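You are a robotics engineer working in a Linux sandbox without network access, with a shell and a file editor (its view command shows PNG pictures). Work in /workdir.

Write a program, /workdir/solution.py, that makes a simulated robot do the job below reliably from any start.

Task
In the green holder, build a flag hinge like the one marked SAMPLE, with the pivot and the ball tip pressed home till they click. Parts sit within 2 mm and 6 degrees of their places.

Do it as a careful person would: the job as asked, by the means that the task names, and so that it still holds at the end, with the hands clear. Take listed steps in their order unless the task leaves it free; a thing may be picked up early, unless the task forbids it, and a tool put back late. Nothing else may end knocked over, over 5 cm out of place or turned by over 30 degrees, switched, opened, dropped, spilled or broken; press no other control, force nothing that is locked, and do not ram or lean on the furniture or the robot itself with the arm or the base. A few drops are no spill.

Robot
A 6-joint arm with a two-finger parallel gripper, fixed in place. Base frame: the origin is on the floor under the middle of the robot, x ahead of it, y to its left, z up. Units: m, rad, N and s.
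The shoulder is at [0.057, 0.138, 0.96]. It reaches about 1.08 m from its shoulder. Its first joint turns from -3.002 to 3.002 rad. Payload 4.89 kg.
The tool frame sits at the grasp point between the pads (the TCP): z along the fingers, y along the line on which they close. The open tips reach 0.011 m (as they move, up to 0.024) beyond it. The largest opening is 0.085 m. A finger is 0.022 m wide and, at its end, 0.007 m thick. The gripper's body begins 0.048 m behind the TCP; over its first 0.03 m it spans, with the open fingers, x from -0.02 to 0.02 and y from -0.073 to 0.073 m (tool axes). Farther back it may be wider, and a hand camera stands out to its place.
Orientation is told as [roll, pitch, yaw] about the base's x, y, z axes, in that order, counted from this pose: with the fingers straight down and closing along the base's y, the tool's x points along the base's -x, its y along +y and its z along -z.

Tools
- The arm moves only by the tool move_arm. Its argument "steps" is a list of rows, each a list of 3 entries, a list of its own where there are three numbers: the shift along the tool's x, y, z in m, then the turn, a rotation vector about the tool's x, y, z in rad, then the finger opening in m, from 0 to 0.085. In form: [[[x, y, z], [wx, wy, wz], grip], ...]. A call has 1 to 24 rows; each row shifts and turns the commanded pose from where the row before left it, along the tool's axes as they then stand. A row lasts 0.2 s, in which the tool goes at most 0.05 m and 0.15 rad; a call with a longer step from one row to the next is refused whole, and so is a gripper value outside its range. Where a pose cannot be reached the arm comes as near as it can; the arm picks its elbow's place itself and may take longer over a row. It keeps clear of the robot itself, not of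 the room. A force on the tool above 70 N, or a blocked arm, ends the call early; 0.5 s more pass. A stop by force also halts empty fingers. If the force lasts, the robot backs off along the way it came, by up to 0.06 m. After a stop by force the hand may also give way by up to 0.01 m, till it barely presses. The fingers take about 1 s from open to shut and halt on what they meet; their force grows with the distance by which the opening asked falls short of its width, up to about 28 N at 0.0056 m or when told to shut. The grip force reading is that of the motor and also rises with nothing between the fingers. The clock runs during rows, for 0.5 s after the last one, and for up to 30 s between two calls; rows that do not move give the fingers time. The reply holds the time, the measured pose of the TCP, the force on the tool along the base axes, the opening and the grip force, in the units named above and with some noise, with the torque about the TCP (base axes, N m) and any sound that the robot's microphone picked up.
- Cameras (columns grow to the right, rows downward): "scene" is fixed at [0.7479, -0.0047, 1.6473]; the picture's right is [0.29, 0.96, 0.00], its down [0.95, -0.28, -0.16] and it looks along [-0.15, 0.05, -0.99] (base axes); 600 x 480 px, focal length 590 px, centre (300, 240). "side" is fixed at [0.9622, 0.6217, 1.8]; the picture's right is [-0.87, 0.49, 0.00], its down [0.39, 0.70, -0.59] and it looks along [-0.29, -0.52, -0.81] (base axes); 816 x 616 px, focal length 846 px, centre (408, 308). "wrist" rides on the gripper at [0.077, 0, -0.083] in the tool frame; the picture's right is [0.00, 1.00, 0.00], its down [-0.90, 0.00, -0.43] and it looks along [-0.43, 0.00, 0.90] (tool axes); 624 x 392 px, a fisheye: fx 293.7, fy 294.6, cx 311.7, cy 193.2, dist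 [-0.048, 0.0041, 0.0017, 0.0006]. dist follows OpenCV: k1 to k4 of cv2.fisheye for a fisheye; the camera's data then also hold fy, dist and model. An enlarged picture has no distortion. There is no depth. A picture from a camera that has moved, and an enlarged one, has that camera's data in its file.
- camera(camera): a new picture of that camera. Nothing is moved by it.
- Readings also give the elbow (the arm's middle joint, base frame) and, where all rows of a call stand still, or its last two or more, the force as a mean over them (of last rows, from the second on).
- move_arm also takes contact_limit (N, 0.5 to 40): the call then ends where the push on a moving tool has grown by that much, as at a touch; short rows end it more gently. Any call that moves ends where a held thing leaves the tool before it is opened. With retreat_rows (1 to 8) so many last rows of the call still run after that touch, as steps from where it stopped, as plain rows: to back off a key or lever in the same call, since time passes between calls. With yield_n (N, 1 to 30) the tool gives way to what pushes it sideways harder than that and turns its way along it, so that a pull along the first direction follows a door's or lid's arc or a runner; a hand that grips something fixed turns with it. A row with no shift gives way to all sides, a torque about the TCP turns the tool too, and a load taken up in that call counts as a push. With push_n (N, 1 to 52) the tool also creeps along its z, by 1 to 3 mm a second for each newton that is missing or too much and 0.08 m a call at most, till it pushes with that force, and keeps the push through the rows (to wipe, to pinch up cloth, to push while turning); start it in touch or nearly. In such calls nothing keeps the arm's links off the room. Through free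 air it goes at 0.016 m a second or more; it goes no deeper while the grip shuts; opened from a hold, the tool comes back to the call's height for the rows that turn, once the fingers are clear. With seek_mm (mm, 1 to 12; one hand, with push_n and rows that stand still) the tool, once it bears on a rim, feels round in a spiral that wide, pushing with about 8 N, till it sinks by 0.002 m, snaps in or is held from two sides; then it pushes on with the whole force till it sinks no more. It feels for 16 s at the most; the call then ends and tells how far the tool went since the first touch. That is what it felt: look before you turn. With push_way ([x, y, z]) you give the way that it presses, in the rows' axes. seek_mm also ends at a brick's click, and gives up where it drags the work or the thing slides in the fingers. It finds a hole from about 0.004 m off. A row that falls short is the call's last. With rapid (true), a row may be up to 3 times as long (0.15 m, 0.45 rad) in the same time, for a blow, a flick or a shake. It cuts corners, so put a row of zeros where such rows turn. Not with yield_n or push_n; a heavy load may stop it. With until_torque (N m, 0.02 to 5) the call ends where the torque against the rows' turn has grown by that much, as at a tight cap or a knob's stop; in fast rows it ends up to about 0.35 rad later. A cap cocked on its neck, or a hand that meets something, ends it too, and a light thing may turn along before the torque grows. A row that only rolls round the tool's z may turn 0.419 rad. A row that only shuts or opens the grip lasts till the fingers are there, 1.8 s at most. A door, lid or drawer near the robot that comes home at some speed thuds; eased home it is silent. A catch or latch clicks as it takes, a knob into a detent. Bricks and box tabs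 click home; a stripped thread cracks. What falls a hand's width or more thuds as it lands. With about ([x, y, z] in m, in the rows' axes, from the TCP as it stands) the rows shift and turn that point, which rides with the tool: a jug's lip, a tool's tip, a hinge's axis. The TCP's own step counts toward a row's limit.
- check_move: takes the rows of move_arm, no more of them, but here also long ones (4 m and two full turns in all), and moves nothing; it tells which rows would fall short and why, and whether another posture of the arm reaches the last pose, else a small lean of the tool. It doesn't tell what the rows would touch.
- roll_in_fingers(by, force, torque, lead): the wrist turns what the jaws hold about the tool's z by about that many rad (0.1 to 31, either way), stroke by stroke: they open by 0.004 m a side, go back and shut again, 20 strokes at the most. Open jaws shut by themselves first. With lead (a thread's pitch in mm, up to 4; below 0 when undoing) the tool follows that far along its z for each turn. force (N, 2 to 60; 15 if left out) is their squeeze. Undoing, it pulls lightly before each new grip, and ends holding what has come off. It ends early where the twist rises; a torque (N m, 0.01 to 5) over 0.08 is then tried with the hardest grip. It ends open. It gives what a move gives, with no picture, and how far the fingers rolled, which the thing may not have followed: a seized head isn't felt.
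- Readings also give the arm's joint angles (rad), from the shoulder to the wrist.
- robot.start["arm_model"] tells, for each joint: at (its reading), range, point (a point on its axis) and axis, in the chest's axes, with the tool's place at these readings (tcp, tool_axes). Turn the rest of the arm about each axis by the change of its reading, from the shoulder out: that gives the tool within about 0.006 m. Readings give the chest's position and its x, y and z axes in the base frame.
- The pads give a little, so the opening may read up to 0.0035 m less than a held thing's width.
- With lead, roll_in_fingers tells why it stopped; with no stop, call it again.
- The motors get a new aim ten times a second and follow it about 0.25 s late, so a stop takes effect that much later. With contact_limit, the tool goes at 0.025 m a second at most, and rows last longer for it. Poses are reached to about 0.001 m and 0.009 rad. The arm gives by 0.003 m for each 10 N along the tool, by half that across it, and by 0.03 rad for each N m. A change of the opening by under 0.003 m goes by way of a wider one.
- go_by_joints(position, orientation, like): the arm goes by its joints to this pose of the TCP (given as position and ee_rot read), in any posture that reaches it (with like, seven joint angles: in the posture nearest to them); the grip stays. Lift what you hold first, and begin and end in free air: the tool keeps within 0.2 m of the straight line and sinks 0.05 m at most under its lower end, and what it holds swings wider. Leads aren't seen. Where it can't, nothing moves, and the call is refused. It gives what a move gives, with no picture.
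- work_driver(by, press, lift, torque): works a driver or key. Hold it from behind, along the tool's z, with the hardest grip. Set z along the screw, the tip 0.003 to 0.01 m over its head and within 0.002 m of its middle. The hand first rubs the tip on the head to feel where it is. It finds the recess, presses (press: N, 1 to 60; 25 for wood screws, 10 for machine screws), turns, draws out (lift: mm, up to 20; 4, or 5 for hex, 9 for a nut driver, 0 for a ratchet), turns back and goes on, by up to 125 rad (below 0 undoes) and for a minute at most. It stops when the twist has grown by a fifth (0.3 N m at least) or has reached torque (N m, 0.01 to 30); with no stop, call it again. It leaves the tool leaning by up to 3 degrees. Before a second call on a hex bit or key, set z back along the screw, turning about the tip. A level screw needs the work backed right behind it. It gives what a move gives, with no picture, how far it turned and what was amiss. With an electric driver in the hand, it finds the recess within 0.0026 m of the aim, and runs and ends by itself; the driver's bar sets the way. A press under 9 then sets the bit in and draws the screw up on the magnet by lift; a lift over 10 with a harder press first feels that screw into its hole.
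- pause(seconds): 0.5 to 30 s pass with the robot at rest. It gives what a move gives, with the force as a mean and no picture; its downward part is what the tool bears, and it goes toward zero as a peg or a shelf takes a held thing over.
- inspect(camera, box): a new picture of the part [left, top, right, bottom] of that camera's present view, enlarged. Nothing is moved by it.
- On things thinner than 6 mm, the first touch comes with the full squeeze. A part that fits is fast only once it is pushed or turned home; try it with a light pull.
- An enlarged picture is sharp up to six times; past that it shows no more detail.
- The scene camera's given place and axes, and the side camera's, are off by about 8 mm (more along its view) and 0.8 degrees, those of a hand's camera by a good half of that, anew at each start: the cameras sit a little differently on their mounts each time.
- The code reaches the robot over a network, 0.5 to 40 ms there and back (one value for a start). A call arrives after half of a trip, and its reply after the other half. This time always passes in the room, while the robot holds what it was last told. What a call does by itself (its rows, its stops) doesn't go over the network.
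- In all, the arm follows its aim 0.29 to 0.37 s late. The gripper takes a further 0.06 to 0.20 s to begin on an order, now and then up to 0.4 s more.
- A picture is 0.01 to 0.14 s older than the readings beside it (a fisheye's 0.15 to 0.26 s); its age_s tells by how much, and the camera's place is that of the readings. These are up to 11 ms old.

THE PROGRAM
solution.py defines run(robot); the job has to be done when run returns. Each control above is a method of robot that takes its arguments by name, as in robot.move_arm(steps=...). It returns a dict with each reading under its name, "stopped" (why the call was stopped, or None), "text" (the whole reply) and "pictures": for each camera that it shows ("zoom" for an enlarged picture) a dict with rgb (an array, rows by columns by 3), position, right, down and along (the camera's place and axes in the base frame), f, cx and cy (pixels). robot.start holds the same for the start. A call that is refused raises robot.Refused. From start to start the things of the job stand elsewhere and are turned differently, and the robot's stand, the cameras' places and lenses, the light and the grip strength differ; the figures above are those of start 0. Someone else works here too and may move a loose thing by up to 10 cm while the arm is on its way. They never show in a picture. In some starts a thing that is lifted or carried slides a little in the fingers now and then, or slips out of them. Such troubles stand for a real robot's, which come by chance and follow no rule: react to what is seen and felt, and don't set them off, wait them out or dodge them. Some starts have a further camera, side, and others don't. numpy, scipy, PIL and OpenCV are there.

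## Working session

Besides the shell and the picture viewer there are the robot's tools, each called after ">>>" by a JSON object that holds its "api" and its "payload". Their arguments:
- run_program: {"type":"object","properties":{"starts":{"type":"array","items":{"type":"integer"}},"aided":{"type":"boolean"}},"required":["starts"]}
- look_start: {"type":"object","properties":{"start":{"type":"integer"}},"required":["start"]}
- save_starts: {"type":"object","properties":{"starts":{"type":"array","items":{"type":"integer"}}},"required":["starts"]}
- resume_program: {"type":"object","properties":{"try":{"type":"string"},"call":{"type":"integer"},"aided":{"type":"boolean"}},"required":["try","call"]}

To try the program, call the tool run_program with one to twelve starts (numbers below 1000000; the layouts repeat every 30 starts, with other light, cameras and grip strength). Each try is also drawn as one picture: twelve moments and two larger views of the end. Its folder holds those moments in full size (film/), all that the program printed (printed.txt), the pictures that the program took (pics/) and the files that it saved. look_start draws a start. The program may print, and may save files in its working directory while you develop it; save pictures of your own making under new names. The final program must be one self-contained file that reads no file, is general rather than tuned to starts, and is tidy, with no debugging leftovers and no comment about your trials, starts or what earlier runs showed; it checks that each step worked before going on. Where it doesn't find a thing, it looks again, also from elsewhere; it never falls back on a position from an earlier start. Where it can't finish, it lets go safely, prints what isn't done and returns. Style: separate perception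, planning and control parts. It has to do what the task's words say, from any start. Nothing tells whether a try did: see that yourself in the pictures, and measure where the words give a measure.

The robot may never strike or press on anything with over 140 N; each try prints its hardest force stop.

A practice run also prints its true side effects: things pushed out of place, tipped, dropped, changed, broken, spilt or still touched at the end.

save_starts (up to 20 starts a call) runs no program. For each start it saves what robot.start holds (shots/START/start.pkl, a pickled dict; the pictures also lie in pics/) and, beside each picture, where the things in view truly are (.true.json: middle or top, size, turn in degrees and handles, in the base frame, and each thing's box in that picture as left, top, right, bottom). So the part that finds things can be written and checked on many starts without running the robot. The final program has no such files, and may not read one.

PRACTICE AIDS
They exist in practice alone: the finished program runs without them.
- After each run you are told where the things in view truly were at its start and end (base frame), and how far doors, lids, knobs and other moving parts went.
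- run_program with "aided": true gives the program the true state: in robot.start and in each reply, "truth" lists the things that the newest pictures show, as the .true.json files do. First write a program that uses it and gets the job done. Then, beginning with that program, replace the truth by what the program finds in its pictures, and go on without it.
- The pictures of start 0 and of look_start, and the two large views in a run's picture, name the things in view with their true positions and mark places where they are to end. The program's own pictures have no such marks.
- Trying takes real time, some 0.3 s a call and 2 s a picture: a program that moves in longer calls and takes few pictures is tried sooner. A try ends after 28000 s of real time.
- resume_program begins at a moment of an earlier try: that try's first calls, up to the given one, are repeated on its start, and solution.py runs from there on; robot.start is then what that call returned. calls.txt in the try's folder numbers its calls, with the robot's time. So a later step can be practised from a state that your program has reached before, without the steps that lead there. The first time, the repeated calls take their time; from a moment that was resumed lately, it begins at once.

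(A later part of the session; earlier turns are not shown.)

View /workdir/runs/056_start7423/film.png

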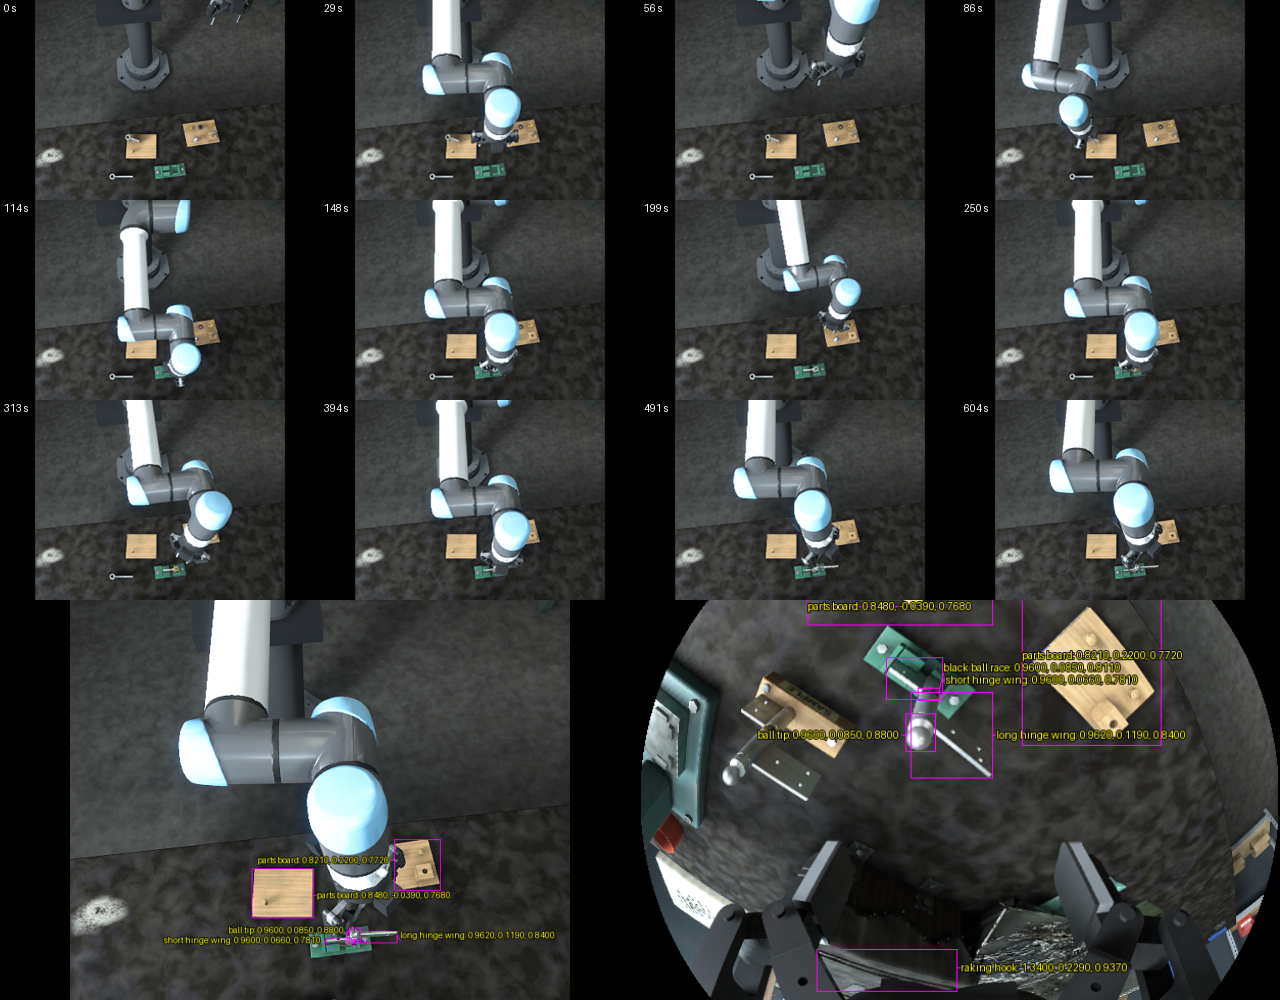

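```bash
cd /workdir; tail -130 runs/056_start7423/calls.txt | awk '{printf "%s:%s:%s  ", $1,$2,$4}'; echo; ls runs/056_start7423/pics | tail -40 | tr '\n' ' '; cat dev/s06_job.py
```

```text
211:380.1:move_arm  212:383.2:move_arm  213:384.5:move_arm  214:385.6:move_arm  215:387.6:move_arm  216:389.7:move_arm  217:393.5:move_arm  218:393.6:inspect  219:396.0:move_arm  220:396.0:inspect  221:397.6:move_arm  222:399.7:move_arm  223:401.2:move_arm  224:402.6:move_arm  225:404.5:move_arm  226:406.4:move_arm  227:408.3:move_arm  228:410.2:move_arm  229:411.7:move_arm  230:413.6:move_arm  231:415.5:move_arm  232:417.9:move_arm  233:417.9:inspect  234:422.3:move_arm  235:422.3:inspect  236:424.2:move_arm  237:424.2:inspect  238:428.6:move_arm  239:428.6:inspect  240:431.6:move_arm  241:433.5:move_arm  242:433.5:inspect  243:437.9:move_arm  244:437.9:inspect  245:439.7:move_arm  246:439.8:inspect  247:444.1:move_arm  248:444.2:inspect  249:447.0:move_arm  250:448.7:move_arm  251:448.7:inspect  252:453.1:move_arm  253:453.1:inspect  254:455.1:move_arm  255:455.2:inspect  256:459.5:move_arm  257:459.6:inspect  258:462.6:move_arm  259:464.6:move_arm  260:464.6:inspect  261:469.0:move_arm  262:469.0:inspect  263:471.0:move_arm  264:471.1:inspect  265:475.4:move_arm  266:475.4:inspect  267:478.3:move_arm  268:480.3:move_arm  269:480.3:inspect  270:484.7:move_arm  271:484.7:inspect  272:486.7:move_arm  273:486.7:inspect  274:491.1:move_arm  275:491.1:inspect  276:493.9:move_arm  277:495.9:move_arm  278:495.9:inspect  279:500.3:move_arm  280:500.3:inspect  281:502.3:move_arm  282:502.3:inspect  283:506.7:move_arm  284:506.7:inspect  285:509.6:move_arm  286:511.5:move_arm  287:511.5:inspect  288:515.9:move_arm  289:515.9:inspect  290:517.9:move_arm  291:518.0:inspect  292:522.3:move_arm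  293:522.4:inspect  294:525.0:move_arm  295:526.9:move_arm  296:527.0:inspect  297:531.4:move_arm  298:531.4:inspect  299:533.2:move_arm  300:533.2:inspect  301:537.6:move_arm  302:537.6:inspect  303:540.3:move_arm  304:542.0:move_arm  305:542.1:inspect  306:546.4:move_arm  307:546.5:inspect  308:548.5:move_arm  309:548.5:inspect  310:552.9:move_arm  311:552.9:inspect  312:555.5:move_arm  313:557.5:move_arm  314:557.5:inspect  315:561.9:move_arm  316:561.9:inspect  317:563.9:move_arm  318:564.0:inspect  319:568.3:move_arm  320:568.4:inspect  321:571.0:move_arm  322:573.0:move_arm  323:573.0:inspect  324:577.4:move_arm  325:577.4:inspect  326:579.4:move_arm  327:579.5:inspect  328:583.8:move_arm  329:583.9:inspect  330:586.6:move_arm  331:588.5:move_arm  332:588.5:inspect  333:592.9:move_arm  334:592.9:inspect  335:595.0:move_arm  336:595.0:inspect  337:599.4:move_arm  338:599.4:inspect  339:602.0:move_arm  340:603.7:move_arm  
338_zoom.json 338_zoom.png 340_zoom.json 340_zoom.png 342_zoom.json 342_zoom.png 344_zoom.json 344_zoom.png 347_zoom.json 347_zoom.png 350_zoom.json 350_zoom.png 352_zoom.json 352_zoom.png 354_zoom.json 354_zoom.png 357_zoom.json 357_zoom.png 359_zoom.json 359_zoom.png 361_zoom.json 361_zoom.png 363_zoom.json 363_zoom.png 366_zoom.json 366_zoom.png 369_zoom.json 369_zoom.png 371_zoom.json 371_zoom.png 373_zoom.json 373_zoom.png 376_zoom.json 376_zoom.png 378_zoom.json 378_zoom.png 380_zoom.json 380_zoom.png 382_zoom.json 382_zoom.png 
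# ======================================================================================
# The job
# ======================================================================================

USUAL_BENCH = 0.75      # where the search for the bench top begins
PATIENCE = 12           # how many mishaps with one part it takes to give up
SWEEPS = ((0.83, 0.38), (0.72, 0.38), (0.87, 0.3))     # distance from the robot, height of the hand
LEAF_TOLERANCE = np.radians(2.5)
STRADDLE = 0.0125       # a finger opening that lets the pivot pass, but nothing that is threaded on it


class Job:
    """Keeps track of what stands where, and builds the hinge part by part."""

    def __init__(self, robot):
        self.arm = Arm(robot)
        self.eyes = Eyes(robot, self.arm)
        self.height = USUAL_BENCH
        self.holder = None
        self.fixtures = []      # the holder and the sample
        self.loose = []         # boards, and parts that are not built in yet
        self.built = []         # the hinge so far, from the bottom up
        self.held = None        # the part in the hand, in the tool frame
        self.taken = None       # the next part where it last was in the hand,
        self.felt = False       # and whether it was felt to go into its place
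        self.surveys = 0
        self.first_views = []   # the bench before any part was touched,
        self.first_found = []   # and the loose things on it then
        self.searched = []      # where close looks were taken since a part was last picked up,
        self.tried = []         # and the tool poses of the grasps that have failed since

    def things(self, without=None):
        return [body for body in (*self.fixtures, *self.loose, *self.built) if body is not without]

    def room(self, without=None):
        return Room(self.height, self.things(without))

    def go(self, tool):
        opening = self.arm.opening if self.held else self.arm.order
        self.arm.travel(plan_way(self.room(), self.arm.aim, tool, opening, self.held))

    def rise_to(self, height):
        """Lifts the hand, with what it holds, to a height above the bench."""
        self.arm.rise(self.height + height - lowest(self.arm.tool, self.arm.opening, self.held))

    def look_at(self, point, radius, yaw, lean):
        self.go(plan_view(self.room(), point, yaw, 0.22, lean, floor=0.125))
        return self.eyes.look(point, radius)

    # ---- finding things ----

    def overview(self, bearing, distance, height, beyond=0.0):
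        """A view of the bench from above, at a bearing and a distance from the robot, or beyond that."""
        point = distance * level(bearing) + self.height * EZ
        self.go(aimed(point - 0.07 * level(bearing) + height * EZ, bearing))
        return self.eyes.look(point + beyond * level(bearing), 0.225)

    def find_holder(self, distance, height):
        """Sweeps the bench from above until the holder is found.

        Each view is judged alone, as views do not agree closely before the camera's mount is measured.
        """
        views = []
        for bearing in (0, -0.25, 0.25, 0.5, 0.75, 1.0, 1.25, -0.5, -0.75, -1.0, -1.25):
            views = [*views[-2:], self.overview(bearing, distance, height)]
            guesses = Layers(views, 0.85 * level(bearing) + self.height * EZ, 0.35).guesses(HOLDER, 3)
            holder = surest(body for view in views for body in borne_out([view], guesses, [], 0.52))
            if holder and len(views) > 1:
                return holder
        raise Trouble("the green holder was not found")

    def calibrate(self, holder):
        """Measures the holder and the camera's mount from several sides."""
        out, room = heading(holder.at), Room(self.height, [])
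        views, holders = [], []
        for yaw, lean, aside in ((0, -0.3, 0), (0, 0.3, 0.25), (1.3, 0, -0.3), (2.4, -0.2, 0.2),
                                 (-1.3, 0, 0.3), (-2.4, -0.2, -0.2)):
            self.go(plan_view(room, holder.middle, out + yaw, 0.3, lean, aside, floor=0.18))
            view = self.eyes.look(holder.middle, 0.07)
            guess = best_shift([view], holder, lattice((0.02, 0.02, 0.008), 1.3 * MM, view.eye[:3, :3]))
            seen = fit([view], guess, Doubt(0.01, 0.03))
            if seen.quality > 0.45:
                views.append(view)
                holders.append(seen)
        if len(views) < 4:
            raise Trouble("the holder could not be measured")
        self.holder = calibrate(views, holders, self.eyes.mount)
        self.height = self.holder.at[2] - HOLDER_FLOOR * MM
        self.fixtures = [self.holder]

    def missing(self):
        """The shapes that should be lying about and have not been found, the plainest first."""
        order = [PARTS_BOARD, PEG_BOARD, LONG, SHORT, PIVOT, RACE, WASHER, TIP]
        shapes = [PARTS_BOARD, PEG_BOARD, *(shape for shape, _ in HINGE[len(self.built):])]
        for body in self.loose:
            shapes.remove(body.shape)
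        return sorted(shapes, key=order.index)

    def look_closer(self, hint, earlier):
        """The part that close views, unlike any earlier ones, show near a hint in whatever pose."""
        self.searched.append(hint.middle)
        centre, half = np.array([*hint.middle[:2], self.height]), hint.radius + 0.035
        views, others = [], self.things()
        for side in (-0.9, 0, 0.9):
            with contextlib.suppress(NoWay):
                views.append(self.look_at(hint.middle, half, heading(centre) + side, -0.1))
        if len(views) < 2:
            return None
        layers = Layers(views, centre, half, earlier)
        guesses = [hint, *layers.poses(hint.shape, 12, others)]
        guesses += propped_pivots(views, layers, others) if hint.shape is PIVOT else []
        found = surest(borne_out(views, guesses, others, 0.35, earlier))
        found = found and find_again(views, found, others)
        if found is None or found.skin()[:, 2].min() < self.height - 3.5 * MM:
            return None
        return found if found.shape not in SMALL or found.quality > 0.62 else None

    def promise(self, hint):
        """How much a hint is worth a close look; less for each that was taken there before."""
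        looks = sum(np.linalg.norm(hint.middle - spot) < 0.03 for spot in self.searched)
        return hint.quality - 0.06 * looks

    def find(self, shape, views, layers):
        """A missing thing: at its usual place, at its first one, or wherever else it shows."""
        others, enough = self.things(), 0.55 if shape in ROUND else 0.42
        usual = [place for board in self.loose if board.shape is PARTS_BOARD
                 for place in places_on(views, board, shape, others)]
        likely = surest(borne_out(views, usual, others, 0.3))
        if likely and likely.quality > 0.53:
            return likely
        first = [body for body in self.first_found if body.shape is shape]
        guesses = layers.guesses(shape, 8, others)
        elsewhere = 0.7 if shape in (PARTS if first else ROUND) else enough
        found = surest(borne_out(views, first, others, enough + 0.1)
                       + borne_out(views, guesses, others, elsewhere, self.first_views))
        if shape is PIVOT and usual:    # it may be caught askew in the mouth of its socket
            with contextlib.suppress(NoWay):
                found = found or self.look_over(usual[0])
        elif likely:
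            found = found or self.look_closer(likely, ())
        if self.taken and self.taken.shape is shape:    # it may have come down right under the hand
            under = pose(None, [*self.taken.middle[:2], self.height])
            guesses.append(Body(shape, under @ rested(shape, np.eye(3)).pose, 0.5))
        for hint in sorted(guesses, key=self.promise, reverse=True)[:2 if shape in PARTS else 0]:
            found = found or self.look_closer(hint, self.first_views)
        return found

    def find_sample(self, views, layers):
        """Adds the sample, which the hand has to keep clear of. It may stand beyond what the views show."""
        sample = surest(borne_out(views, layers.guesses(SAMPLE, 6), self.fixtures, 0.42))
        if sample is None:
            out = heading(self.holder.at)
            views = [self.overview(out + side, *SWEEPS[0], beyond=0.25) for side in (0.1, 0, -0.1)]
            layers = Layers(views, self.holder.at + 0.1 * level(out) - HOLDER_FLOOR * MM * EZ, 0.3)
            sample = surest(borne_out(views, layers.guesses(SAMPLE, 6), self.fixtures, 0.42))
        self.fixtures += [sample] if sample else []

    def search(self, views):
        """Adds the missing things that the views show."""
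        centre = self.holder.at - 0.06 * level(heading(self.holder.at)) - HOLDER_FLOOR * MM * EZ
        layers = Layers(views, centre, np.abs(self.holder.pose[:2, :2]) @ [0.58, 0.3], self.first_views)
        if len(self.fixtures) == 1 and not self.first_views:
            self.find_sample(views, layers)
        for shape in self.missing():
            found = self.find(shape, views, layers)
            self.loose += [found] if found else []

    def take_stock(self):
        """Looks over the bench until the boards and the loose parts are all found."""
        out, views = heading(self.holder.at), []
        for distance, height in SWEEPS:
            self.surveys += 1
            bearings = out + np.array([-0.56, -0.33, -0.11, 0.11, 0.33]) + 0.11 * (self.surveys % 2 == 0)
            if heading(self.arm.tool[:3, 3]) > out:
                bearings = bearings[::-1]
            views += [self.overview(bearing, distance, height) for bearing in bearings]
            self.search(views)
            if not self.missing():
                if not (self.first_views or self.built or self.taken):
                    self.first_views = views[:5]
                    self.first_found = [Body(body.shape, body.pose) for body in self.loose]
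                return

    # ---- checking the hinge ----

    def next_seat(self):
        return seat_of(self.holder, *HINGE[len(self.built)])

    def count_in(self, seat):
        self.built.append(seat)
        self.taken, self.felt = None, False

    def views_of(self, seat):
        """Two slanted views of a seat and of the space over it."""
        out = heading(self.holder.pose[:3, 1] * np.sign(self.holder.pose[:3, 1] @ self.holder.at))
        sides = (0.7, -0.7) if self.arm.tool[:3, 1] @ level(out) < 0 else (-0.7, 0.7)
        point = seat.middle + 0.02 * EZ
        return [self.look_at(point, seat.radius + 0.04, out + side, -0.25) for side in sides]

    def look_over(self, seat):
        """The part that is at or over a seat; else None."""
        others = [body for body in self.things()
                  if body.shape is not seat.shape or gap(body.pose, seat.pose)[0] > 0]
        return find_over(self.views_of(seat), seat, others)

    def check_base(self):
        """Makes sure that the short wing still stands in the holder; alone, it can be put back."""
        wing = self.built[0]
        if refit(self.views_of(wing), wing, self.things(without=wing)).quality < 0.35:
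            if len(self.built) == 1:
                self.built, self.taken, self.felt = [], None, False
            raise Trouble("the short wing is no longer in the holder")

    def has_clicked(self):
        """Whether one snap joint more has been heard to take than the hinge has so far."""
        return self.arm.clicks > sum(body.shape in PRESSED for body in self.built)

    def review(self):
        """Looks whether the next part is in the hinge, and presses it home if it needs that.

        A part that is caught on top of the hinge counts as loose again.
        """
        seat = self.next_seat()
        seen = self.look_over(seat)
        done = seen and is_over(seen, seat, 3 * MM)
        if seat.shape in PRESSED:
            if seen and is_over(seen, seat, 8 * MM) and not self.has_clicked():
< truncated lines 231-251 >
...ble("the long wing is not seen in the hinge")
            if angle_between(seen.pose[:3, 0], seat.pose[:3, 0]) < LEAF_TOLERANCE:
                self.built[index] = seat
                return
            self.built[index] = Body(LONG, pose(frame(EZ, seen.pose[:3, 0]), seat.at))
            self.swing(self.built[index], seat)
            self.built[index] = seat
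        raise Trouble("the long wing does not stay opposite the short one")

    # ---- picking up ----

    def check_surroundings(self, view):
        """Follows small shifts of the loose things in a view; larger ones call for a new survey."""
        for body in self.loose:
            skin = body.skin()
            if np.mean(view.inside(view.project(skin)) & view.unhidden(skin, ())) > 0.7:
                seen = find_again([view], body, self.things(without=body))
                if seen is None:
                    raise Trouble(f"the {body.shape.name} is not where it was")
                if np.hypot(*(seen.middle - body.middle)[:2]) > 2.5 * MM:
                    body.pose = shifted(seen.pose, (body.middle - seen.middle) * EZ)

    def locate(self, part, views):
        """Adds a close view of a part to the views, and measures the part in them."""
        views.append(self.eyes.look(part.middle, part.radius + 0.008))
        others = self.things(without=part)
        seen = find_again(views, part, others)
        if seen is None or rated(views[-1:], seen, others).evidence < -20:
            seen = find_again(views[-1:], part, others)
        if seen is None:
            raise Trouble(f"the {part.shape.name} is not where it was")
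        sunk = self.room(part).floor(seen.at) - seen.at[2] if is_flat(seen) else 0
        part.pose = shifted(seen.pose, max(sunk, 0) * EZ)

    def stand_off(self, part, grasp, clear):
        """Brings the hand over a part, with the fingers out of the camera's way if there is room."""
        tool, wide = standoff(part, grasp, clear), min(grasp.opening + 0.02, WIDEST)
        self.arm.order = wide if self.room().admits(tool, wide, 3 * MM) else grasp.opening
        self.go(tool)

    def approach(self, part, goal):
        """Comes up to a part, measures it on the way, and returns a grasp and a place for it.

        The handling is planned anew whenever the part proves to lie otherwise than it was planned for.
        """
        def plan():
            handling = plan_handling(self.room(part), self.holder, part, goal, self.arm.aim, self.tried)
            return *handling, part.pose

        views = []
        grasp, place, planned_for = plan()
        self.stand_off(part, grasp, 0.08)
        self.check_surroundings(self.eyes.look(part.middle, 0.1))
        self.locate(part, views)
        holds_good = not grasp.snug and is_near(part.pose, planned_for, 4 * MM, 0.15)
        for _ in range(3):
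            if not holds_good:
                grasp, place, planned_for = plan()
            self.stand_off(part, grasp, 0.012)
            self.locate(part, views)
            holds_good = is_near(part.pose, planned_for, 8 * MM, 0.3)
            if holds_good:
                return grasp, place
        raise Trouble(f"it is not clear how the {part.shape.name} lies")

    def pick_up(self, part, grasp):
        """Takes hold of a part and lifts it off whatever it sits on."""
        self.arm.order = grasp.opening
        higher = max(self.room(part).top(part.middle) - part.skin()[:, 2].max(), 0)
        tool, before = part.pose @ grasp.tool, standoff(part, grasp, higher + 0.004)
        self.tried.append(tool)
        self.arm.move(before)
        tips = finger_reach(grasp.opening) * EZ
        self.arm.align(tips, carry(before, tips), (0.45 if grasp.snug else 0.7) * MM)
        length, beyond = (tool[:3, 3] - self.arm.tool[:3, 3]) @ tool[:3, 2], 2.5 * MM * grasp.snug
        if self.arm.creep(tool[:3, 2], length + beyond, 5) - beyond > 2 * MM:
            raise Trouble(f"the fingers met something beside the {part.shape.name}")
        self.arm.grip(0)
        self.taken = self.taken or part
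        fits = grasp.rough or -4 * MM < self.arm.opening - grasp.width < 2.5 * MM
        if not (fits and self.arm.holds_something):
            raise Trouble(f"the fingers missed the {part.shape.name}")
        self.loose, self.searched = [body for body in self.loose if body is not part], []
        self.held, gripped = part.within(inverse(self.arm.tool)), self.arm.opening
        self.arm.shift(max(self.room().top(part.at) + 0.012 - part.at[2], 0.035) * EZ, 0.01)
        if self.arm.opening < gripped - 2 * MM and not grasp.rough:
            self.let_down()
            raise Trouble(f"the {part.shape.name} has slid in the fingers")
        self.tried = []

    # ---- setting down ----

    def look_at_held(self):
        body = self.held.within(self.arm.tool)
        return self.eyes.look(body.middle, body.radius + 0.02)

    def looks_aside(self):
        """Two views of the held part with the hand a little aside, so with other things behind it."""
        start, room, views = self.arm.aim, self.room(), []
        tools = [shifted(start, side * start[:3, 1]) for side in (-0.022, 0.022, -0.044, 0.044)]
        for tool in [tool for tool in tools if room.admits(tool, self.arm.opening, 0.01, self.held)][:2]:
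            self.go(tool)
            views.append(self.look_at_held())
        if views:
            self.go(start)
        return views

    def measure_held(self):
        """Measures the part in the fingers. One view may do, but not for the pivot's dark end."""
        seen = self.held.shape is not PIVOT and find_held([self.look_at_held()], self.held)
        if not seen and self.arm.holds_something:
            seen = find_held([*self.looks_aside(), self.look_at_held()], self.held)
        if not seen:
            raise Trouble(f"the {self.held.shape.name} is not seen in the fingers")
        self.held = seen

    def holds_threaded(self):
        return is_threaded(self.held.within(self.arm.tool), self.holder)

    def line_up(self, place, offset, measured):
        """Brings the held part to just over a place; returns the pose that it is to take there."""
        shape, opening = self.held.shape, self.arm.opening + 0.01
        for attempt in range(5):
            _, target = plan_placing(self.room(), self.held, opening, place, self.arm.aim)
            if target is None:
                break
            entry = entering(self.held, target, opening, place)
            hover, over = shifted(entry, HOVER * EZ), shifted(entry, 0.004 * EZ + offset)
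            if (measured or attempt) and is_near(self.arm.tool, hover, 0.012, 0.12):
                self.arm.move(over)
                tolerance = (0.35 if shape is SHORT else 0.5) * MM
                self.arm.align(self.held.at, self.held.within(over).at, tolerance)
                return target
            self.go(hover)
            self.measure_held()
        raise Trouble(f"there is no way to set the {shape.name} down")

    def set_down(self, place):
        """Lowers the held part until it is at its place, and lifts it for a new try if it catches."""
        shape = self.held.shape
        for attempt, nudge in enumerate((0, 0, 1.2, -1.2, 2.2, -2.2)):
            offset = nudge * MM * unit(self.arm.tool[:3, 0] * [1, 1, 0])
            if shape is SHORT:
                offset = (nudge / 3 - 0.6) * MM * self.holder.pose[:3, 0]
            target = self.line_up(place, offset, measured=attempt > 0)
            start = self.arm.tool[2, 3]
            length = start - letting_go(self.held, target, self.arm.opening + 0.01)[2, 3]
            beyond = 0 if shape in RINGS else 4 * MM
            left = self.arm.creep(-EZ, length + beyond, 5) - beyond
            if left < (8 if shape in PRESSED else 2) * MM or self.holds_threaded():
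                return Body(shape, target)
            self.arm.shift((start + HOVER - 0.004 - self.arm.tool[2, 3]) * EZ, 0.01)
            self.measure_held()
        raise Trouble(f"the {shape.name} does not go into its place")

    def press(self, forces):
        """Pushes down, ever harder, until a little after the click or until the fingers slide on."""
        start = self.arm.tool[2, 3]
        for force in forces:
            clicked = self.has_clicked()
            self.arm.push(-EZ, force, 6)
            if clicked or self.arm.tool[2, 3] < start - 9 * MM:
                break
        self.arm.push(-EZ, 2, 4)

    def press_home(self, part, seat):
        """Presses on a part in the hinge with the finger tips; returns whether they got it to its seat."""
        opening, forces = (0, (10, 15, 20, 25, 30, 30)) if part.shape in PRESSED else (STRADDLE, (5, 10, 15))
        top = np.array([*self.holder.at[:2], max(body.skin()[:, 2].max() for body in (part, *self.built))])
        tips, end = finger_reach(opening) * EZ, seat.skin()[:, 2].max()
        self.arm.order = opening
        self.go(poised(top + 0.02 * EZ, opening))
        self.arm.align(tips, top + 0.015 * EZ, 0.6 * MM)
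        start = self.arm.tool[2, 3]
        if self.arm.creep(-EZ, carry(self.arm.tool, tips)[2] - end + 3 * MM, 5) > MM:
            self.press(forces)
        left = carry(self.arm.tool, tips)[2] - end
        self.arm.shift(4 * MM * EZ)
        self.arm.grip(0.03)
        self.arm.shift((start - self.arm.tool[2, 3]) * EZ)
        return abs(left) < 2 * MM

    def swing(self, wing, seat):
        """Takes the long wing's leaf between the fingers and turns it about the pivot to its seat."""
        grip = min((aimed(LEAF_GRIP * MM + finger_reach(0) * EZ, yaw) for yaw in (0, np.pi)),
                   key=lambda tool: abs(roll(seat.pose @ tool)))
        self.arm.order = 0.024
        self.go(shifted(wing.pose @ grip, 0.05 * EZ))
        if self.arm.creep(-EZ, 0.05, 5) > 3 * MM:
            raise Trouble("the fingers met something beside the long wing's leaf")
        self.arm.grip(0.006)
        self.arm.travel([[between(wing.pose, seat.pose, share) @ grip for share in np.linspace(0, 1, 12)]])
        self.arm.grip(0.016)
        self.arm.shift(0.05 * EZ)

    def release(self, body):
        """Opens the fingers a little and draws them up until they are clear of the part."""
        self.arm.grip(self.arm.opening + 0.01)
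        self.taken, self.held = body, None
        top = max(body.skin()[:, 2].max(), self.room().top(body.at))
        self.arm.shift(max(top + 0.012 - lowest(self.arm.tool, self.arm.opening), 0.02) * EZ)

    def let_down(self):
        """Lowers the held part, however it hangs, until it rests on something, and lets it go."""
        self.arm.creep(-EZ, lowest(self.arm.tool, self.arm.opening) - self.height, 3)
        self.release(self.held.within(self.arm.tool))

    def put_aside(self, spot=None):
        """Lets the held part down on a free spot of the bench; turned as it is, if no spot is given."""
        body, room = self.held.within(self.arm.tool), self.room()
        spot = spot or place_on_bench(room, self.holder, body.shape, [body.pose[:3, :3]], body.middle, True)
        _, target = plan_placing(room, self.held, self.arm.opening + 0.01, spot, self.arm.aim)
        if target is not None:
            self.go(shifted(target, HOVER * EZ) @ inverse(self.held.pose))
        self.let_down()

    def add_next(self):
        """Takes the next part to the hinge, or to a spot from which it can be taken there."""
        seat = self.next_seat()
        if self.felt and seat.shape not in PRESSED and seat.shape in self.missing():
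            self.count_in(seat)     # it went in, and it is nowhere else
            return
        parts = [body for body in self.loose if body.shape is seat.shape]
        if not parts:
            raise Trouble(f"the {seat.shape.name} was not found")
        part, goal = max(parts, key=lambda body: body.at[2]), place_in_hinge(seat, self.holder.at[2])
        grasp, place = self.approach(part, goal)
        self.pick_up(part, grasp)
        if grasp.rough:
            self.put_aside(place)
            raise Trouble(f"the {seat.shape.name} had to be laid in the open first")
        placed = self.set_down(place)
        self.felt = place is goal
        if self.felt and seat.shape in PRESSED:
            self.press((8, 12, 15, 15))
        self.release(placed)
        if place is not goal:
            self.loose.append(placed)
            return
        self.review()
        if self.felt:
            raise Trouble(f"the {seat.shape.name} is not seen in the hinge")

    # ---- the whole ----

    def clear_hand(self):
        """Sets down what the hand still holds, opens it, and draws it up out of the way."""
        if self.held and self.arm.holds_something and not self.holds_threaded():
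            try:
                self.arm.rise(0.02)
                self.put_aside()
            except Trouble:
                self.arm.creep(-EZ, lowest(self.arm.tool, self.arm.opening) - self.height, 3)
        if self.held:
            self.taken, self.held = self.held.within(self.arm.tool), None
        self.arm.grip(max(self.arm.opening + 0.01, 0.03))
        self.rise_to(0.14)

    def take_bearings(self, attempt):
        """Frees the hand and finds out where everything is now."""
        self.clear_hand()
        self.loose = []
        if self.holder is None:
            self.arm.grip(WIDEST)
            self.calibrate(self.find_holder(*SWEEPS[attempt % len(SWEEPS)]))
        if self.built:
            self.check_base()
        if self.taken:
            self.review()
        if len(self.built) < len(HINGE):
            self.take_stock()

    def build(self):
        for _ in range(3 * len(HINGE)):
            if len(self.built) == len(HINGE):
                self.true_up()
                return
            self.add_next()
        raise Trouble("the parts do not stay in their places")

    def do(self):
        """Builds the hinge, looking anew after each mishap; returns whether it is finished."""
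        mishaps = []        # how many parts were built in at each
        while mishaps.count(len(self.built)) < PATIENCE:
            try:
                self.take_bearings(len(mishaps))
                self.build()
                return True
            except (Trouble, ValueError, cv2.error) as trouble:     # a picture or a fit may be degenerate
                print(f"Mishap: {trouble}.")
                mishaps.append(len(self.built))
        return False

    def withdraw(self):
        try:
            self.clear_hand()
            self.rise_to(0.25)
        except Trouble as trouble:
            print(f"The hand could not be drawn back: {trouble}.")


def run(robot):
    job = Job(robot)
    try:
        finished = job.do()
    finally:
        job.withdraw()
    if finished:
        print("The hinge is built.")
    else:
        left = [shape.name for shape, _ in HINGE[len(job.built):]]
        print(f"Not done: fitting the {', '.join(left)}." if left else "Not done: truing up the long wing.")
```

```bash
cd /workdir; cat dev/s04_plan.py
```

```text
# ======================================================================================
# Planning: what the arm reaches, what the hand keeps clear of, grasps and paths
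# ======================================================================================

SHOULDER = np.array([0.06, 0.0, 0.96])
UPPER_ARM, FOREARM, SIDE_STEP, WRIST_LINK, TOOL_LENGTH = 0.425, 0.392, 0.134, 0.1, 0.242
JOINT_RADIUS = 0.068    # of a ball round each of the wrist's joints
ROLL_LIMIT = 2.95
CARRY_HEIGHT = 0.055    # a part that is carried so high clears the wings wherever they stand
HOVER = 0.032           # how far over its place a carried part is looked at
LEANS = (0, -0.15, 0.15, -0.3, 0.3, -0.45, 0.45)    # of the hand, where it cannot be upright
FINGERS_DOWN = np.diag([-1.0, 1.0, -1.0])


class Posture:
    """The arm, elbow up, with its TCP at a point and its fingers along a direction."""

    def __init__(self, point, direction):
        self.point, self.direction = point, direction
        wrist = point - TOOL_LENGTH * direction - SHOULDER
        swing = heading(wrist) - np.arcsin(SIDE_STEP / max(np.hypot(*wrist[:2]), SIDE_STEP))
        out, side = level(swing), level(swing + np.pi / 2)
        self.link = unit(np.cross(direction, side))
        forearm_end = wrist - WRIST_LINK * self.link - SIDE_STEP * side
        span = np.linalg.norm(forearm_end)
        self.slack = UPPER_ARM + FOREARM - span
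        self.joints = SHOULDER + np.array([wrist, wrist - WRIST_LINK * self.link, forearm_end])
        bend = np.arccos(np.clip((span ** 2 + FOREARM ** 2 - UPPER_ARM ** 2) / (2 * span * FOREARM), -1, 1))
        forearm_pitch = np.arctan2(forearm_end @ out, forearm_end[2]) + bend
        wrist_bend = forearm_pitch - np.arctan2(-self.link[2], self.link @ out)
        self.sideways = direction @ side
        toward_forearm = 0.78 if wrist_bend > 0.6 else 0.5      # any more, and the hand would meet it
        self.reachable = (self.slack > 0.008 and span > 0.3 and -1.0 < wrist_bend < 3.3
                          and -toward_forearm < self.sideways < 0.92)

    def roll_of(self, tool):
        """The last joint's angle for a tool pose."""
        return float(np.arctan2(np.cross(-self.link, tool[:3, 0]) @ self.direction, -self.link @ tool[:3, 0]))

    def tool_at(self, roll):
        return pose(frame(self.direction, -self.link) @ turn(roll * EZ), self.point)


def posture(tool):
    return Posture(tool[:3, 3], tool[:3, 2])


def roll(tool):
    return posture(tool).roll_of(tool)


def reachable(tool):
    return posture(tool).reachable and abs(roll(tool)) < ROLL_LIMIT


def drawn_in(tool):
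    """The tool pose, shifted toward the robot as far as the reach calls for."""
    inward = -unit(tool[:3, 3] * [1, 1, 0])
    poses = [shifted(tool, step * 0.01 * inward) for step in range(24)]
    return next(filter(reachable, poses), tool)


def aimed(point, yaw, lean=0.0):
    """The tool at a point, fingers down, turned by yaw and then leant about its closing line."""
    return pose(turn(yaw * EZ) @ FINGERS_DOWN @ turn(lean * EY), point)


def sweep(start, end, stride=0.04, swing=0.13):
    """Poses on a straight way from start to end that keeps the last joint within its range."""
    rolls = roll(start), roll(end)
    angle = abs(rolls[1] - rolls[0]) + angle_between(start[:3, 2], end[:3, 2])
    count = max(1, int(np.ceil(max(gap(start, end)[0] / stride, angle / swing))))
    while True:
        poses = [start]
        for share in np.arange(1, count + 1) / count:
            direction, point = ((1 - share) * start[:3, 2:] + share * end[:3, 2:]).T
            poses.append(Posture(point, unit(direction)).tool_at(np.dot(rolls, [1 - share, share])))
        if count > 200 or max(gap(a, b)[1] for a, b in itertools.pairwise(poses)) <= swing:
            return poses[1:]
        count += 1 + count // 5


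class Room:
    """The bench top and the things on it, as far as they are in the way."""

    def __init__(self, height, bodies):
        self.height = height
        self.points = np.concatenate([np.zeros((0, 3)), *(body.skin() for body in bodies)])

    def clearance(self, body, above=-np.inf):
        """How far a body is from the things, counting only their parts above a height."""
        near = np.linalg.norm(self.points - body.middle, axis=1) < body.radius + 0.03
        near &= self.points[:, 2] > above
        return float(body.distance(self.points[near]).min(initial=0.03))

    def top(self, point, radius=0.018, below=np.inf):
        """The height of what stands close round a point."""
        near = (np.linalg.norm((self.points - point)[:, :2], axis=1) < radius) & (self.points[:, 2] < below)
        return float(self.points[near, 2].max(initial=self.height))

    def floor(self, point):
        """The height of the bench, or of a board, under a point."""
        return self.top(point, 5 * MM, self.height + (BOARD_TOP + 4) * MM)

    def is_clear(self, body, margin):
        return body.skin()[:, 2].min() > self.height + margin and self.clearance(body) > margin

    def admits(self, tool, opening, margin, held=None):
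        """Whether the arm reaches the pose with the hand, the wrist and what is held all clear."""
        if not reachable(tool):
            return False
        joints = posture(tool).joints
        if joints[:, 2].min() < self.height + JOINT_RADIUS + 0.02:
            return False
        if np.linalg.norm(self.points[:, None] - joints, axis=2).min(initial=1) < JOINT_RADIUS + 0.01:
            return False
        return all(self.is_clear(body, margin) for body in carried(tool, opening, held))


def carried(tool, opening, held):
    """The hand at a tool pose, and what it holds."""
    return [hand(tool, opening)] + ([held.within(tool)] if held else [])


def lowest(tool, opening, held=None):
    """The height of the lowest point of the hand and of what it holds."""
    return min(body.skin()[:, 2].min() for body in carried(tool, opening, held))


def way_over(room, start, end, opening, held, height):
    """Legs (lists of poses) from start up to a height above the bench, across, and down to end."""
    def corners(tool):
        rise = max(room.height + height - lowest(tool, opening, held), 0)
        high = shifted(tool, rise * EZ)
        while rise > 0 and not reachable(shifted(tool, rise * EZ)):
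            rise -= 0.01
        return [tool, shifted(tool, max(rise, 0) * EZ), drawn_in(high)]

    legs = itertools.pairwise(corners(start) + corners(end)[::-1])
    return [sweep(a, b) for a, b in legs if max(gap(a, b)) > 1e-4]


def way_along(room, start, end, opening, held):
    """Legs from start to end that lift a part no higher than the things on its way call for."""
    def needed(tool):
        least = room.height + CARRY_HEIGHT - lowest(tool, opening, held)
        for rise in least + np.arange(16) * 0.01:
            if room.admits(shifted(tool, rise * EZ), opening, 0.02, held):
                return rise
        return least

    line = [start, *sweep(start, end, 0.025)]
    heights = np.array([tool[2, 3] + needed(tool) for tool in line])
    heights[[0, -1]] = np.maximum(heights[[0, -1]], (start[2, 3], end[2, 3]))
    rows = np.arange(len(line))
    ramps = (heights - 0.028 * np.abs(rows[:, None] - rows)).max(axis=1)
    line = [shifted(tool, (z - tool[2, 3]) * EZ) for tool, z in zip(line, ramps)]
    return [sweep(start, line[0], 0.02), line[1:], sweep(line[-1], end, 0.02)]


def plan_way(room, start, end, opening, held=None):
    """The legs of a free way from start to end."""
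    @functools.cache
    def way(height):
        if height is None:
            return way_along(room, start, end, opening, held)
        return way_over(room, start, end, opening, held, height)

    heights = [0] * (gap(start, end)[0] < 0.12) + [None] * bool(held) + [0.13, 0.2, 0.27]
    for margin, height in itertools.product((0.015, 0.004), heights):
        rows = itertools.pairwise([start, *itertools.chain(*way(height))])
        if all(room.admits(p, opening, min(margin, 0.3 * min(gap(p, start)[0], gap(p, end)[0])), held)
               for a, b in rows for p in sweep(a, b, 0.015) if gap(p, start)[0] > 0.01):
            return way(height)
    raise NoWay("no free way for the arm")


def viewpoint(target, yaw, lean, distance, aside=0.0):
    """The tool pose from which the camera sees a target above the fingers, aside of the middle."""
    tool = aimed(target, yaw, lean)
    return shifted(tool, -tool[:3, :3] @ carry(NOMINAL_MOUNT, distance * unit([aside, -0.08, 1])))


def plan_view(room, target, yaw, distance, lean=0.0, aside=0.0, floor=0.0):
    """A free viewpoint as near to the wished one as can be, with the hand floor above the bench."""
    options = itertools.product(LEANS, (0, 0.4, -0.4, 0.8, -0.8), (0, 0.04, 0.08))
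    for more_lean, more_yaw, farther in sorted(options, key=lambda o: 2 * abs(o[0]) + abs(o[1]) + 8 * o[2]):
        tool = viewpoint(target, yaw + more_yaw, lean + more_lean, distance + farther, aside)
        if (posture(tool).slack > 0.025 and lowest(tool, WIDEST) > room.height + floor
                and room.admits(tool, WIDEST, 0.015)):
            return tool
    raise NoWay("no free place to look from")


# How far above a standing part's lower end the finger tips come, mm.
PINCH_HEIGHT = {SHORT: 22, LONG: 20, PIVOT: 66, WASHER: -5, RACE: -3.5, TIP: 2.5}
# How far from a lying part's lower end the lowest corner of the pads comes, mm.
CORNER_HEIGHT = {SHORT: 41, LONG: 41, PIVOT: 68, WASHER: 2, RACE: 6, TIP: 11}
# Where the finger tips take the long wing's leaf to turn it, in the wing's frame, mm.
LEAF_GRIP = np.array([60, 0, 30])


class Grasp:
    """The tool's pose in a part's frame, the part's width there, and what it costs to use.

    In a snug grasp the fingers, opened no more than they must, go on until they touch.
    In a rough one the part may turn as the fingers shut on it.
    """

    def __init__(self, tool, width, cost, snug=False, rough=False):
        self.tool, self.width, self.cost, self.snug, self.rough = tool, width, cost, snug, rough
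        self.opening = width + (5 if snug else 12) * MM


def thickness(shape):
    return (10 if shape is PIVOT else 20) * MM


def stands(part):
    return tilt(part.pose) < 0.6


def pinches(room, part, leans=LEANS):
    """Grasps across a standing part's axis that keep the finger tips above what it stands on."""
    width, wish = thickness(part.shape), PINCH_HEIGHT[part.shape] * MM
    depth = max(wish, room.floor(part.at) + MM - part.at[2])
    if part.shape in WINGS:
        yaws = [(side + off, 0.5 * abs(off)) for side in (0, np.pi) for off in (0, -0.25, 0.25, -0.45, 0.45)]
    else:
        yaws = [(yaw, 0.0) for yaw in np.arange(24) * np.pi / 12]
    for (yaw, cost), lean in itertools.product(yaws, leans):
        low_side = -np.sign(lean) * PAD * MM
        rotation = aimed((0, 0, 0), yaw, lean)[:3, :3]
        aside = abs(lean) * low_side
        rise = abs(np.sin(lean)) * abs(low_side - aside)
        tool = pose(rotation, (depth + rise) * EZ - rotation @ [aside, 0, finger_reach(width)])
        yield Grasp(tool, width, cost + 2 * abs(lean), snug=depth > wish + 2 * MM)


def laying_pinches(room, part):
    """Slanted grasps on a wing that stands on its head, with which the hand can lay it down."""
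    righted = part.turned(np.pi * EX, part.shape.bounds[0])
    for grasp in pinches(room, righted, (-0.78, 0.78, -0.55, 0.55)):
        yield Grasp(inverse(part.pose) @ righted.pose @ grasp.tool, grasp.width, grasp.cost, rough=True)


def side_pinches(room, part, leans, heights):
    """Grasps across a lying part's axis, with the hand leant toward the end that belongs on top.

    The fingers go as far past the axis as the bench, the boards and the part's own leaf allow.
    """
    width = thickness(part.shape)
    rolls = np.arange(-16, 17) * 0.05 if part.shape in WINGS else (0, -0.2, 0.2, -0.45, 0.45)
    for roll_, lean, height, side in itertools.product(rolls, leans, np.array(heights) * MM, (1, -1)):
        out = level(heading(part.pose[2, :3]) + roll_)
        rotation = frame(-np.cos(lean) * out - np.sin(lean) * EZ, side * EZ)
        corner = rotation @ [side * np.sign(lean) * PAD * MM, 0, finger_reach(width)]
        for depth in np.array([9, 7, 5.5, 4.5, 4, 3.5, 3, 2.5, 2]) * MM:
            tool = pose(rotation, height * EZ - depth * out - corner)
            grasp = Grasp(tool, width, 8 * MM / depth, snug=True)
            shut, opened = hand(tool, width + 2 * MM), hand(part.pose @ tool, grasp.opening)
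            if (part.shape.distance(shut.skin()).min() > 0 and room.is_clear(opened, 0)
                    and shut.distance(part.shape.skin).min() > 0):
                yield grasp
                break


def raising_grasps(room, part):
    """Grasps on a lying part that leave the hand above the bench once the part is stood up."""
    leans = (0.25, 0.35, 0.45) if part.shape in WINGS else (0.6, 0.72, 0.84)
    return list(side_pinches(room, part, leans, [CORNER_HEIGHT[part.shape]]))


def clasps(part):
    """Grasps on the two ends of a lying wing's knuckle."""
    for roll_, side in itertools.product((0, -0.3, 0.3), (1, -1)):
        out = level(heading(part.pose[2, :3]) + roll_)
        rotation = frame(-out, side * np.cross(out, EZ))
        tool = pose(rotation, KNUCKLE / 2 * MM * EZ + (finger_reach(KNUCKLE * MM) - 5 * MM) * out)
        yield Grasp(tool, KNUCKLE * MM, abs(roll_))


def grabs(room, part):
    """Rough grasps from above across whatever comes between the fingers, for a part in any pose.

    It is best if the pads meet the part right opposite each other, well up from their tips,
    and close to its middle.
    """
    skin, back = part.skin(), inverse(part.pose)
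    heights = room.floor(part.middle) + np.array([1, 11.5, 20, 28, 38, 50]) * MM
    heights = heights[heights < skin[:, 2].max() - 1.5 * MM]
    for yaw, lean, z in itertools.product(np.arange(24) * np.pi / 12, (0, -0.25, 0.25, -0.5, 0.5), heights):
        axes = aimed((0, 0, 0), yaw, lean)[:3, :3]
        points = (skin - part.middle) @ axes
        for x in np.arange(points[:, 0].min() + 5 * MM, points[:, 0].max() - 4 * MM, 4 * MM):
            tips = (z + abs(np.sin(lean)) * PAD * MM - part.middle[2] - x * axes[2, 0]) / axes[2, 2]
            inside = points[(np.abs(points[:, 0] - x) < PAD * MM) & (points[:, 2] < tips)]
            width = np.ptp(inside[:, 1]) if len(inside) > 5 else 0
            if not 3 * MM < width < WIDEST - 12 * MM:
                continue
            left = inside[inside[:, 1] < inside[:, 1].min() + 0.7 * MM]
            right = inside[inside[:, 1] > inside[:, 1].max() - 0.7 * MM]
            skew = np.linalg.norm((left[:, None] - right)[..., ::2], axis=2).min() / width
            bite = tips - max(left[:, 2].min(), right[:, 2].min())
            at = part.middle + axes @ [x, inside[:, 1].min() + width / 2, tips - finger_reach(width)]
            lever = np.hypot(*(at - part.middle)[:2])
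            cost = 4 * skew + 2 * max(0, 1 - bite / (4 * MM)) + 40 * lever + abs(lean)
            yield Grasp(back @ pose(axes, at), width, cost, snug=True, rough=True)


def standoff(part, grasp, clear):
    """The grasp's tool pose, drawn back until the hand is clear above the part."""
    tool = part.pose @ grasp.tool
    back = (part.skin()[:, 2].max() + clear - lowest(tool, grasp.opening)) / -tool[2, 2]
    while back > 0 and not reachable(shifted(tool, -back * tool[:3, 2])):
        back -= 0.01
    return shifted(tool, -back * tool[:3, 2])


def poised(point, opening):
    """The tool pose with the finger tips at a point, as upright as the reach allows."""
    tools = [aimed(point, heading(point), -0.03 * step) @ pose(None, -finger_reach(opening) * EZ)
             for step in range(8)]
    return next(filter(reachable, tools), tools[0])


def ease(room, tool, opening, back, above):
    """The cost of coming to a tool pose from one that is shifted by back; infinite if it cannot be."""
    way = [shifted(tool, share * back) for share in (0, 0.3, 0.6, 1)]
    if not all(room.admits(p, opening, 0) for p in way):
        return np.inf
    clearance = min(room.clearance(hand(p, opening), above) for p in way)
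    return (1.2 * max(0, 1 - clearance / (7 * MM)) + 0.6 * max(0, 1 - posture(way[-1]).slack / 0.04)
            + 0.3 * max(0, abs(roll(tool)) - 2.4) + max(0, abs(posture(tool).sideways) - 0.6))


class Place:
    """Poses, each with a cost, at which a part may be set down, and the height where it enters."""

    def __init__(self, poses, entry):
        self.poses, self.entry = poses, entry


def seat_of(holder, shape, height):
    return Body(shape, holder.pose @ pose(turn(np.pi * EZ * (shape is LONG)), height * MM * EZ))


def place_in_hinge(seat, floor):
    """The place of a part whose seat lies over the holder's floor at the given height."""
    yaws = [0] if seat.shape in WINGS else np.arange(24) * np.pi / 12
    entry = {SHORT: HOLDER_WALL, PIVOT: KNUCKLE}.get(seat.shape, BORE_FLOOR + PIVOT_LENGTH)
    return Place([(0.0, seat.pose @ pose(turn(yaw * EZ))) for yaw in yaws], floor + entry * MM)


def place_on_bench(room, holder, shape, rotations, near, anyhow=False):
    """Free spots on the bench between the holder and the robot, for a part turned in one of some ways.

    Unless it may lie anyhow, a lying part is to lie so that it is easy to stand up from there.
    """
    def is_handy(tool, opening):
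        arm = posture(tool)
        return (arm.reachable and arm.slack > 0.04 and abs(arm.sideways) < 0.65 and abs(roll(tool)) < 2.7
                and room.clearance(hand(tool, opening)) > 0.01)

    stances = [rested(shape, rotation) for rotation in rotations]
    along, inward = holder.pose[:3, 0], -holder.pose[:3, 1] * np.sign(holder.pose[:3, 1] @ holder.at)
    spots, poses = [], []
    for x, y in itertools.product(np.arange(-8, 10) * 0.04, (0.02, 0.06, 0.1, 0.14)):
        at = np.array([*(holder.at + x * along + y * inward)[:2], room.height])
        free = np.linalg.norm((room.points - at)[:, :2], axis=1).min() - stances[0].radius
        if free > 0.012:
            spots.append((15 * max(0, 0.05 - free) + 2 * np.linalg.norm((at - near)[:2]), at))
    spots = sorted(spots, key=lambda spot: spot[0])[:14]
    for stance in stances:
        raising = [] if anyhow or stands(stance) else raising_grasps(Room(0.0, []), stance)
        raising = [grasp for grasp in raising if grasp.tool[2, 0] > 0][::2]     # with the camera on top
        for (cost, at), yaw in itertools.product(spots, np.arange(24) * np.pi / 12):
            target = pose(turn(yaw * EZ), at) @ stance.pose
            if not raising or any(is_handy(target @ grasp.tool, grasp.opening) for grasp in raising):
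                poses.append((cost, target))
    return Place(poses, room.height)


def letting_go(held, target, opening):
    """The tool pose at which a part is let go. It slides the last bit if the fingers stick out."""
    tool, foot = target @ inverse(held.pose), Body(held.shape, target).skin()[:, 2].min()
    skin = hand(tool, opening).shape.skin
    tips = carry(tool, skin[skin[:, 2] > 0])
    return shifted(tool, max(0, foot + 1.5 * MM - tips[:, 2].min()) * EZ)


def entering(held, target, opening, place):
    """The tool pose at which a part, or else the finger tips, first come to the height of a place."""
    tool, foot = target @ inverse(held.pose), Body(held.shape, target).skin()[:, 2].min()
    return max(shifted(tool, (place.entry - foot) * EZ), letting_go(held, target, opening),
               key=lambda option: option[2, 3])


def cheapest(options, more_cost, enough):
    """The (cost, item) with the lowest sum of its given cost and a further, dearly computed one.

    The search ends early when enough items have proved possible.
    """
    found = [(np.inf, None)]
    for cost, item in sorted(options, key=lambda option: option[0]):
        if cost >= found[0][0] or len(found) > enough:
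            break
        cost += more_cost(item)
        if np.isfinite(cost):
            found = sorted([*found, (cost, item)], key=lambda option: option[0])
    return found[0]


def plan_placing(room, held, opening, place, near):
    """The cheapest (cost, pose of the part) for setting the held part down at a place."""
    def lowering(target):
        low = letting_go(held, target, opening)
        rise = entering(held, target, opening, place)[2, 3] + HOVER - low[2, 3]
        return ease(room, low, opening, rise * EZ, room.height + 0.012)

    options = [(cost + 0.08 * abs(roll(tool) - roll(near)), target) for cost, target in place.poses
               for tool in [target @ inverse(held.pose)] if reachable(tool)]
    return cheapest(options, lowering, 5)


def plan_grasp(room, part, grasps, place, start, tried):
    """The cheapest grasp with which the part can be both picked up and set down at a place.

    It costs more to roll the wrist far from the start, and to come close to a pose tried in vain.
    """
    def reluctance(tool):
        return 0.08 * abs(roll(tool) - roll(start)) + sum(is_near(tool, old, 6 * MM, 0.12) for old in tried)

    def handling(grasp):
        tool = part.pose @ grasp.tool
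        cost = ease(room, tool, grasp.opening, -0.06 * tool[:3, 2], part.skin()[:, 2].min() + MM)
        if np.isfinite(cost):
            held = Body(part.shape, inverse(grasp.tool))
            cost += plan_placing(room, held, grasp.width + 12 * MM, place, tool)[0]
        return cost

    options = [(grasp.cost + reluctance(tool), grasp) for grasp in grasps for tool in [part.pose @ grasp.tool]
               if reachable(tool) and reachable(shifted(tool, 0.05 * EZ))]
    return cheapest(options, handling, 12)[1]


def plan_handling(room, holder, part, goal, start, tried):
    """A grasp and a place for a part: the goal if that can be, else a spot from which it can."""
    def on_bench(rotations, anyhow=False):
        return place_on_bench(room, holder, part.shape, rotations, part.middle, anyhow)

    def options():
        if stands(part):
            yield list(pinches(room, part)), goal
            yield list(pinches(room, part)), on_bench([np.eye(3)])
        elif part.shape is SHORT and tilt(part.pose) > np.pi - 0.6:
            yield list(laying_pinches(room, part)), on_bench([turn(-np.pi / 2 * EY)], anyhow=True)
        else:
            grasps = raising_grasps(room, part)
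            yield grasps, on_bench([np.eye(3)]) if part.shape in WINGS else goal
            length = part.shape.skin[:, 2].max() / MM
            grasps += side_pinches(room, part, (0, -0.3, 0.3), length * np.array([0.5, 0.3, 0.7]))
            grasps += clasps(part) if part.shape in WINGS else []
            lying = [body.pose[:3, :3] for body in resting(part.shape) if abs(body.pose[2, 2]) < 0.3][::2]
            yield grasps, on_bench(lying or [np.eye(3)])
        yield list(grabs(room, part)), on_bench([part.pose[:3, :3]], anyhow=True)

    for grasps, place in options():
        grasp = plan_grasp(room, part, grasps, place, start, tried)
        if grasp:
            return grasp, place
    raise NoWay(f"there is no way to take hold of the {part.shape.name}")
```

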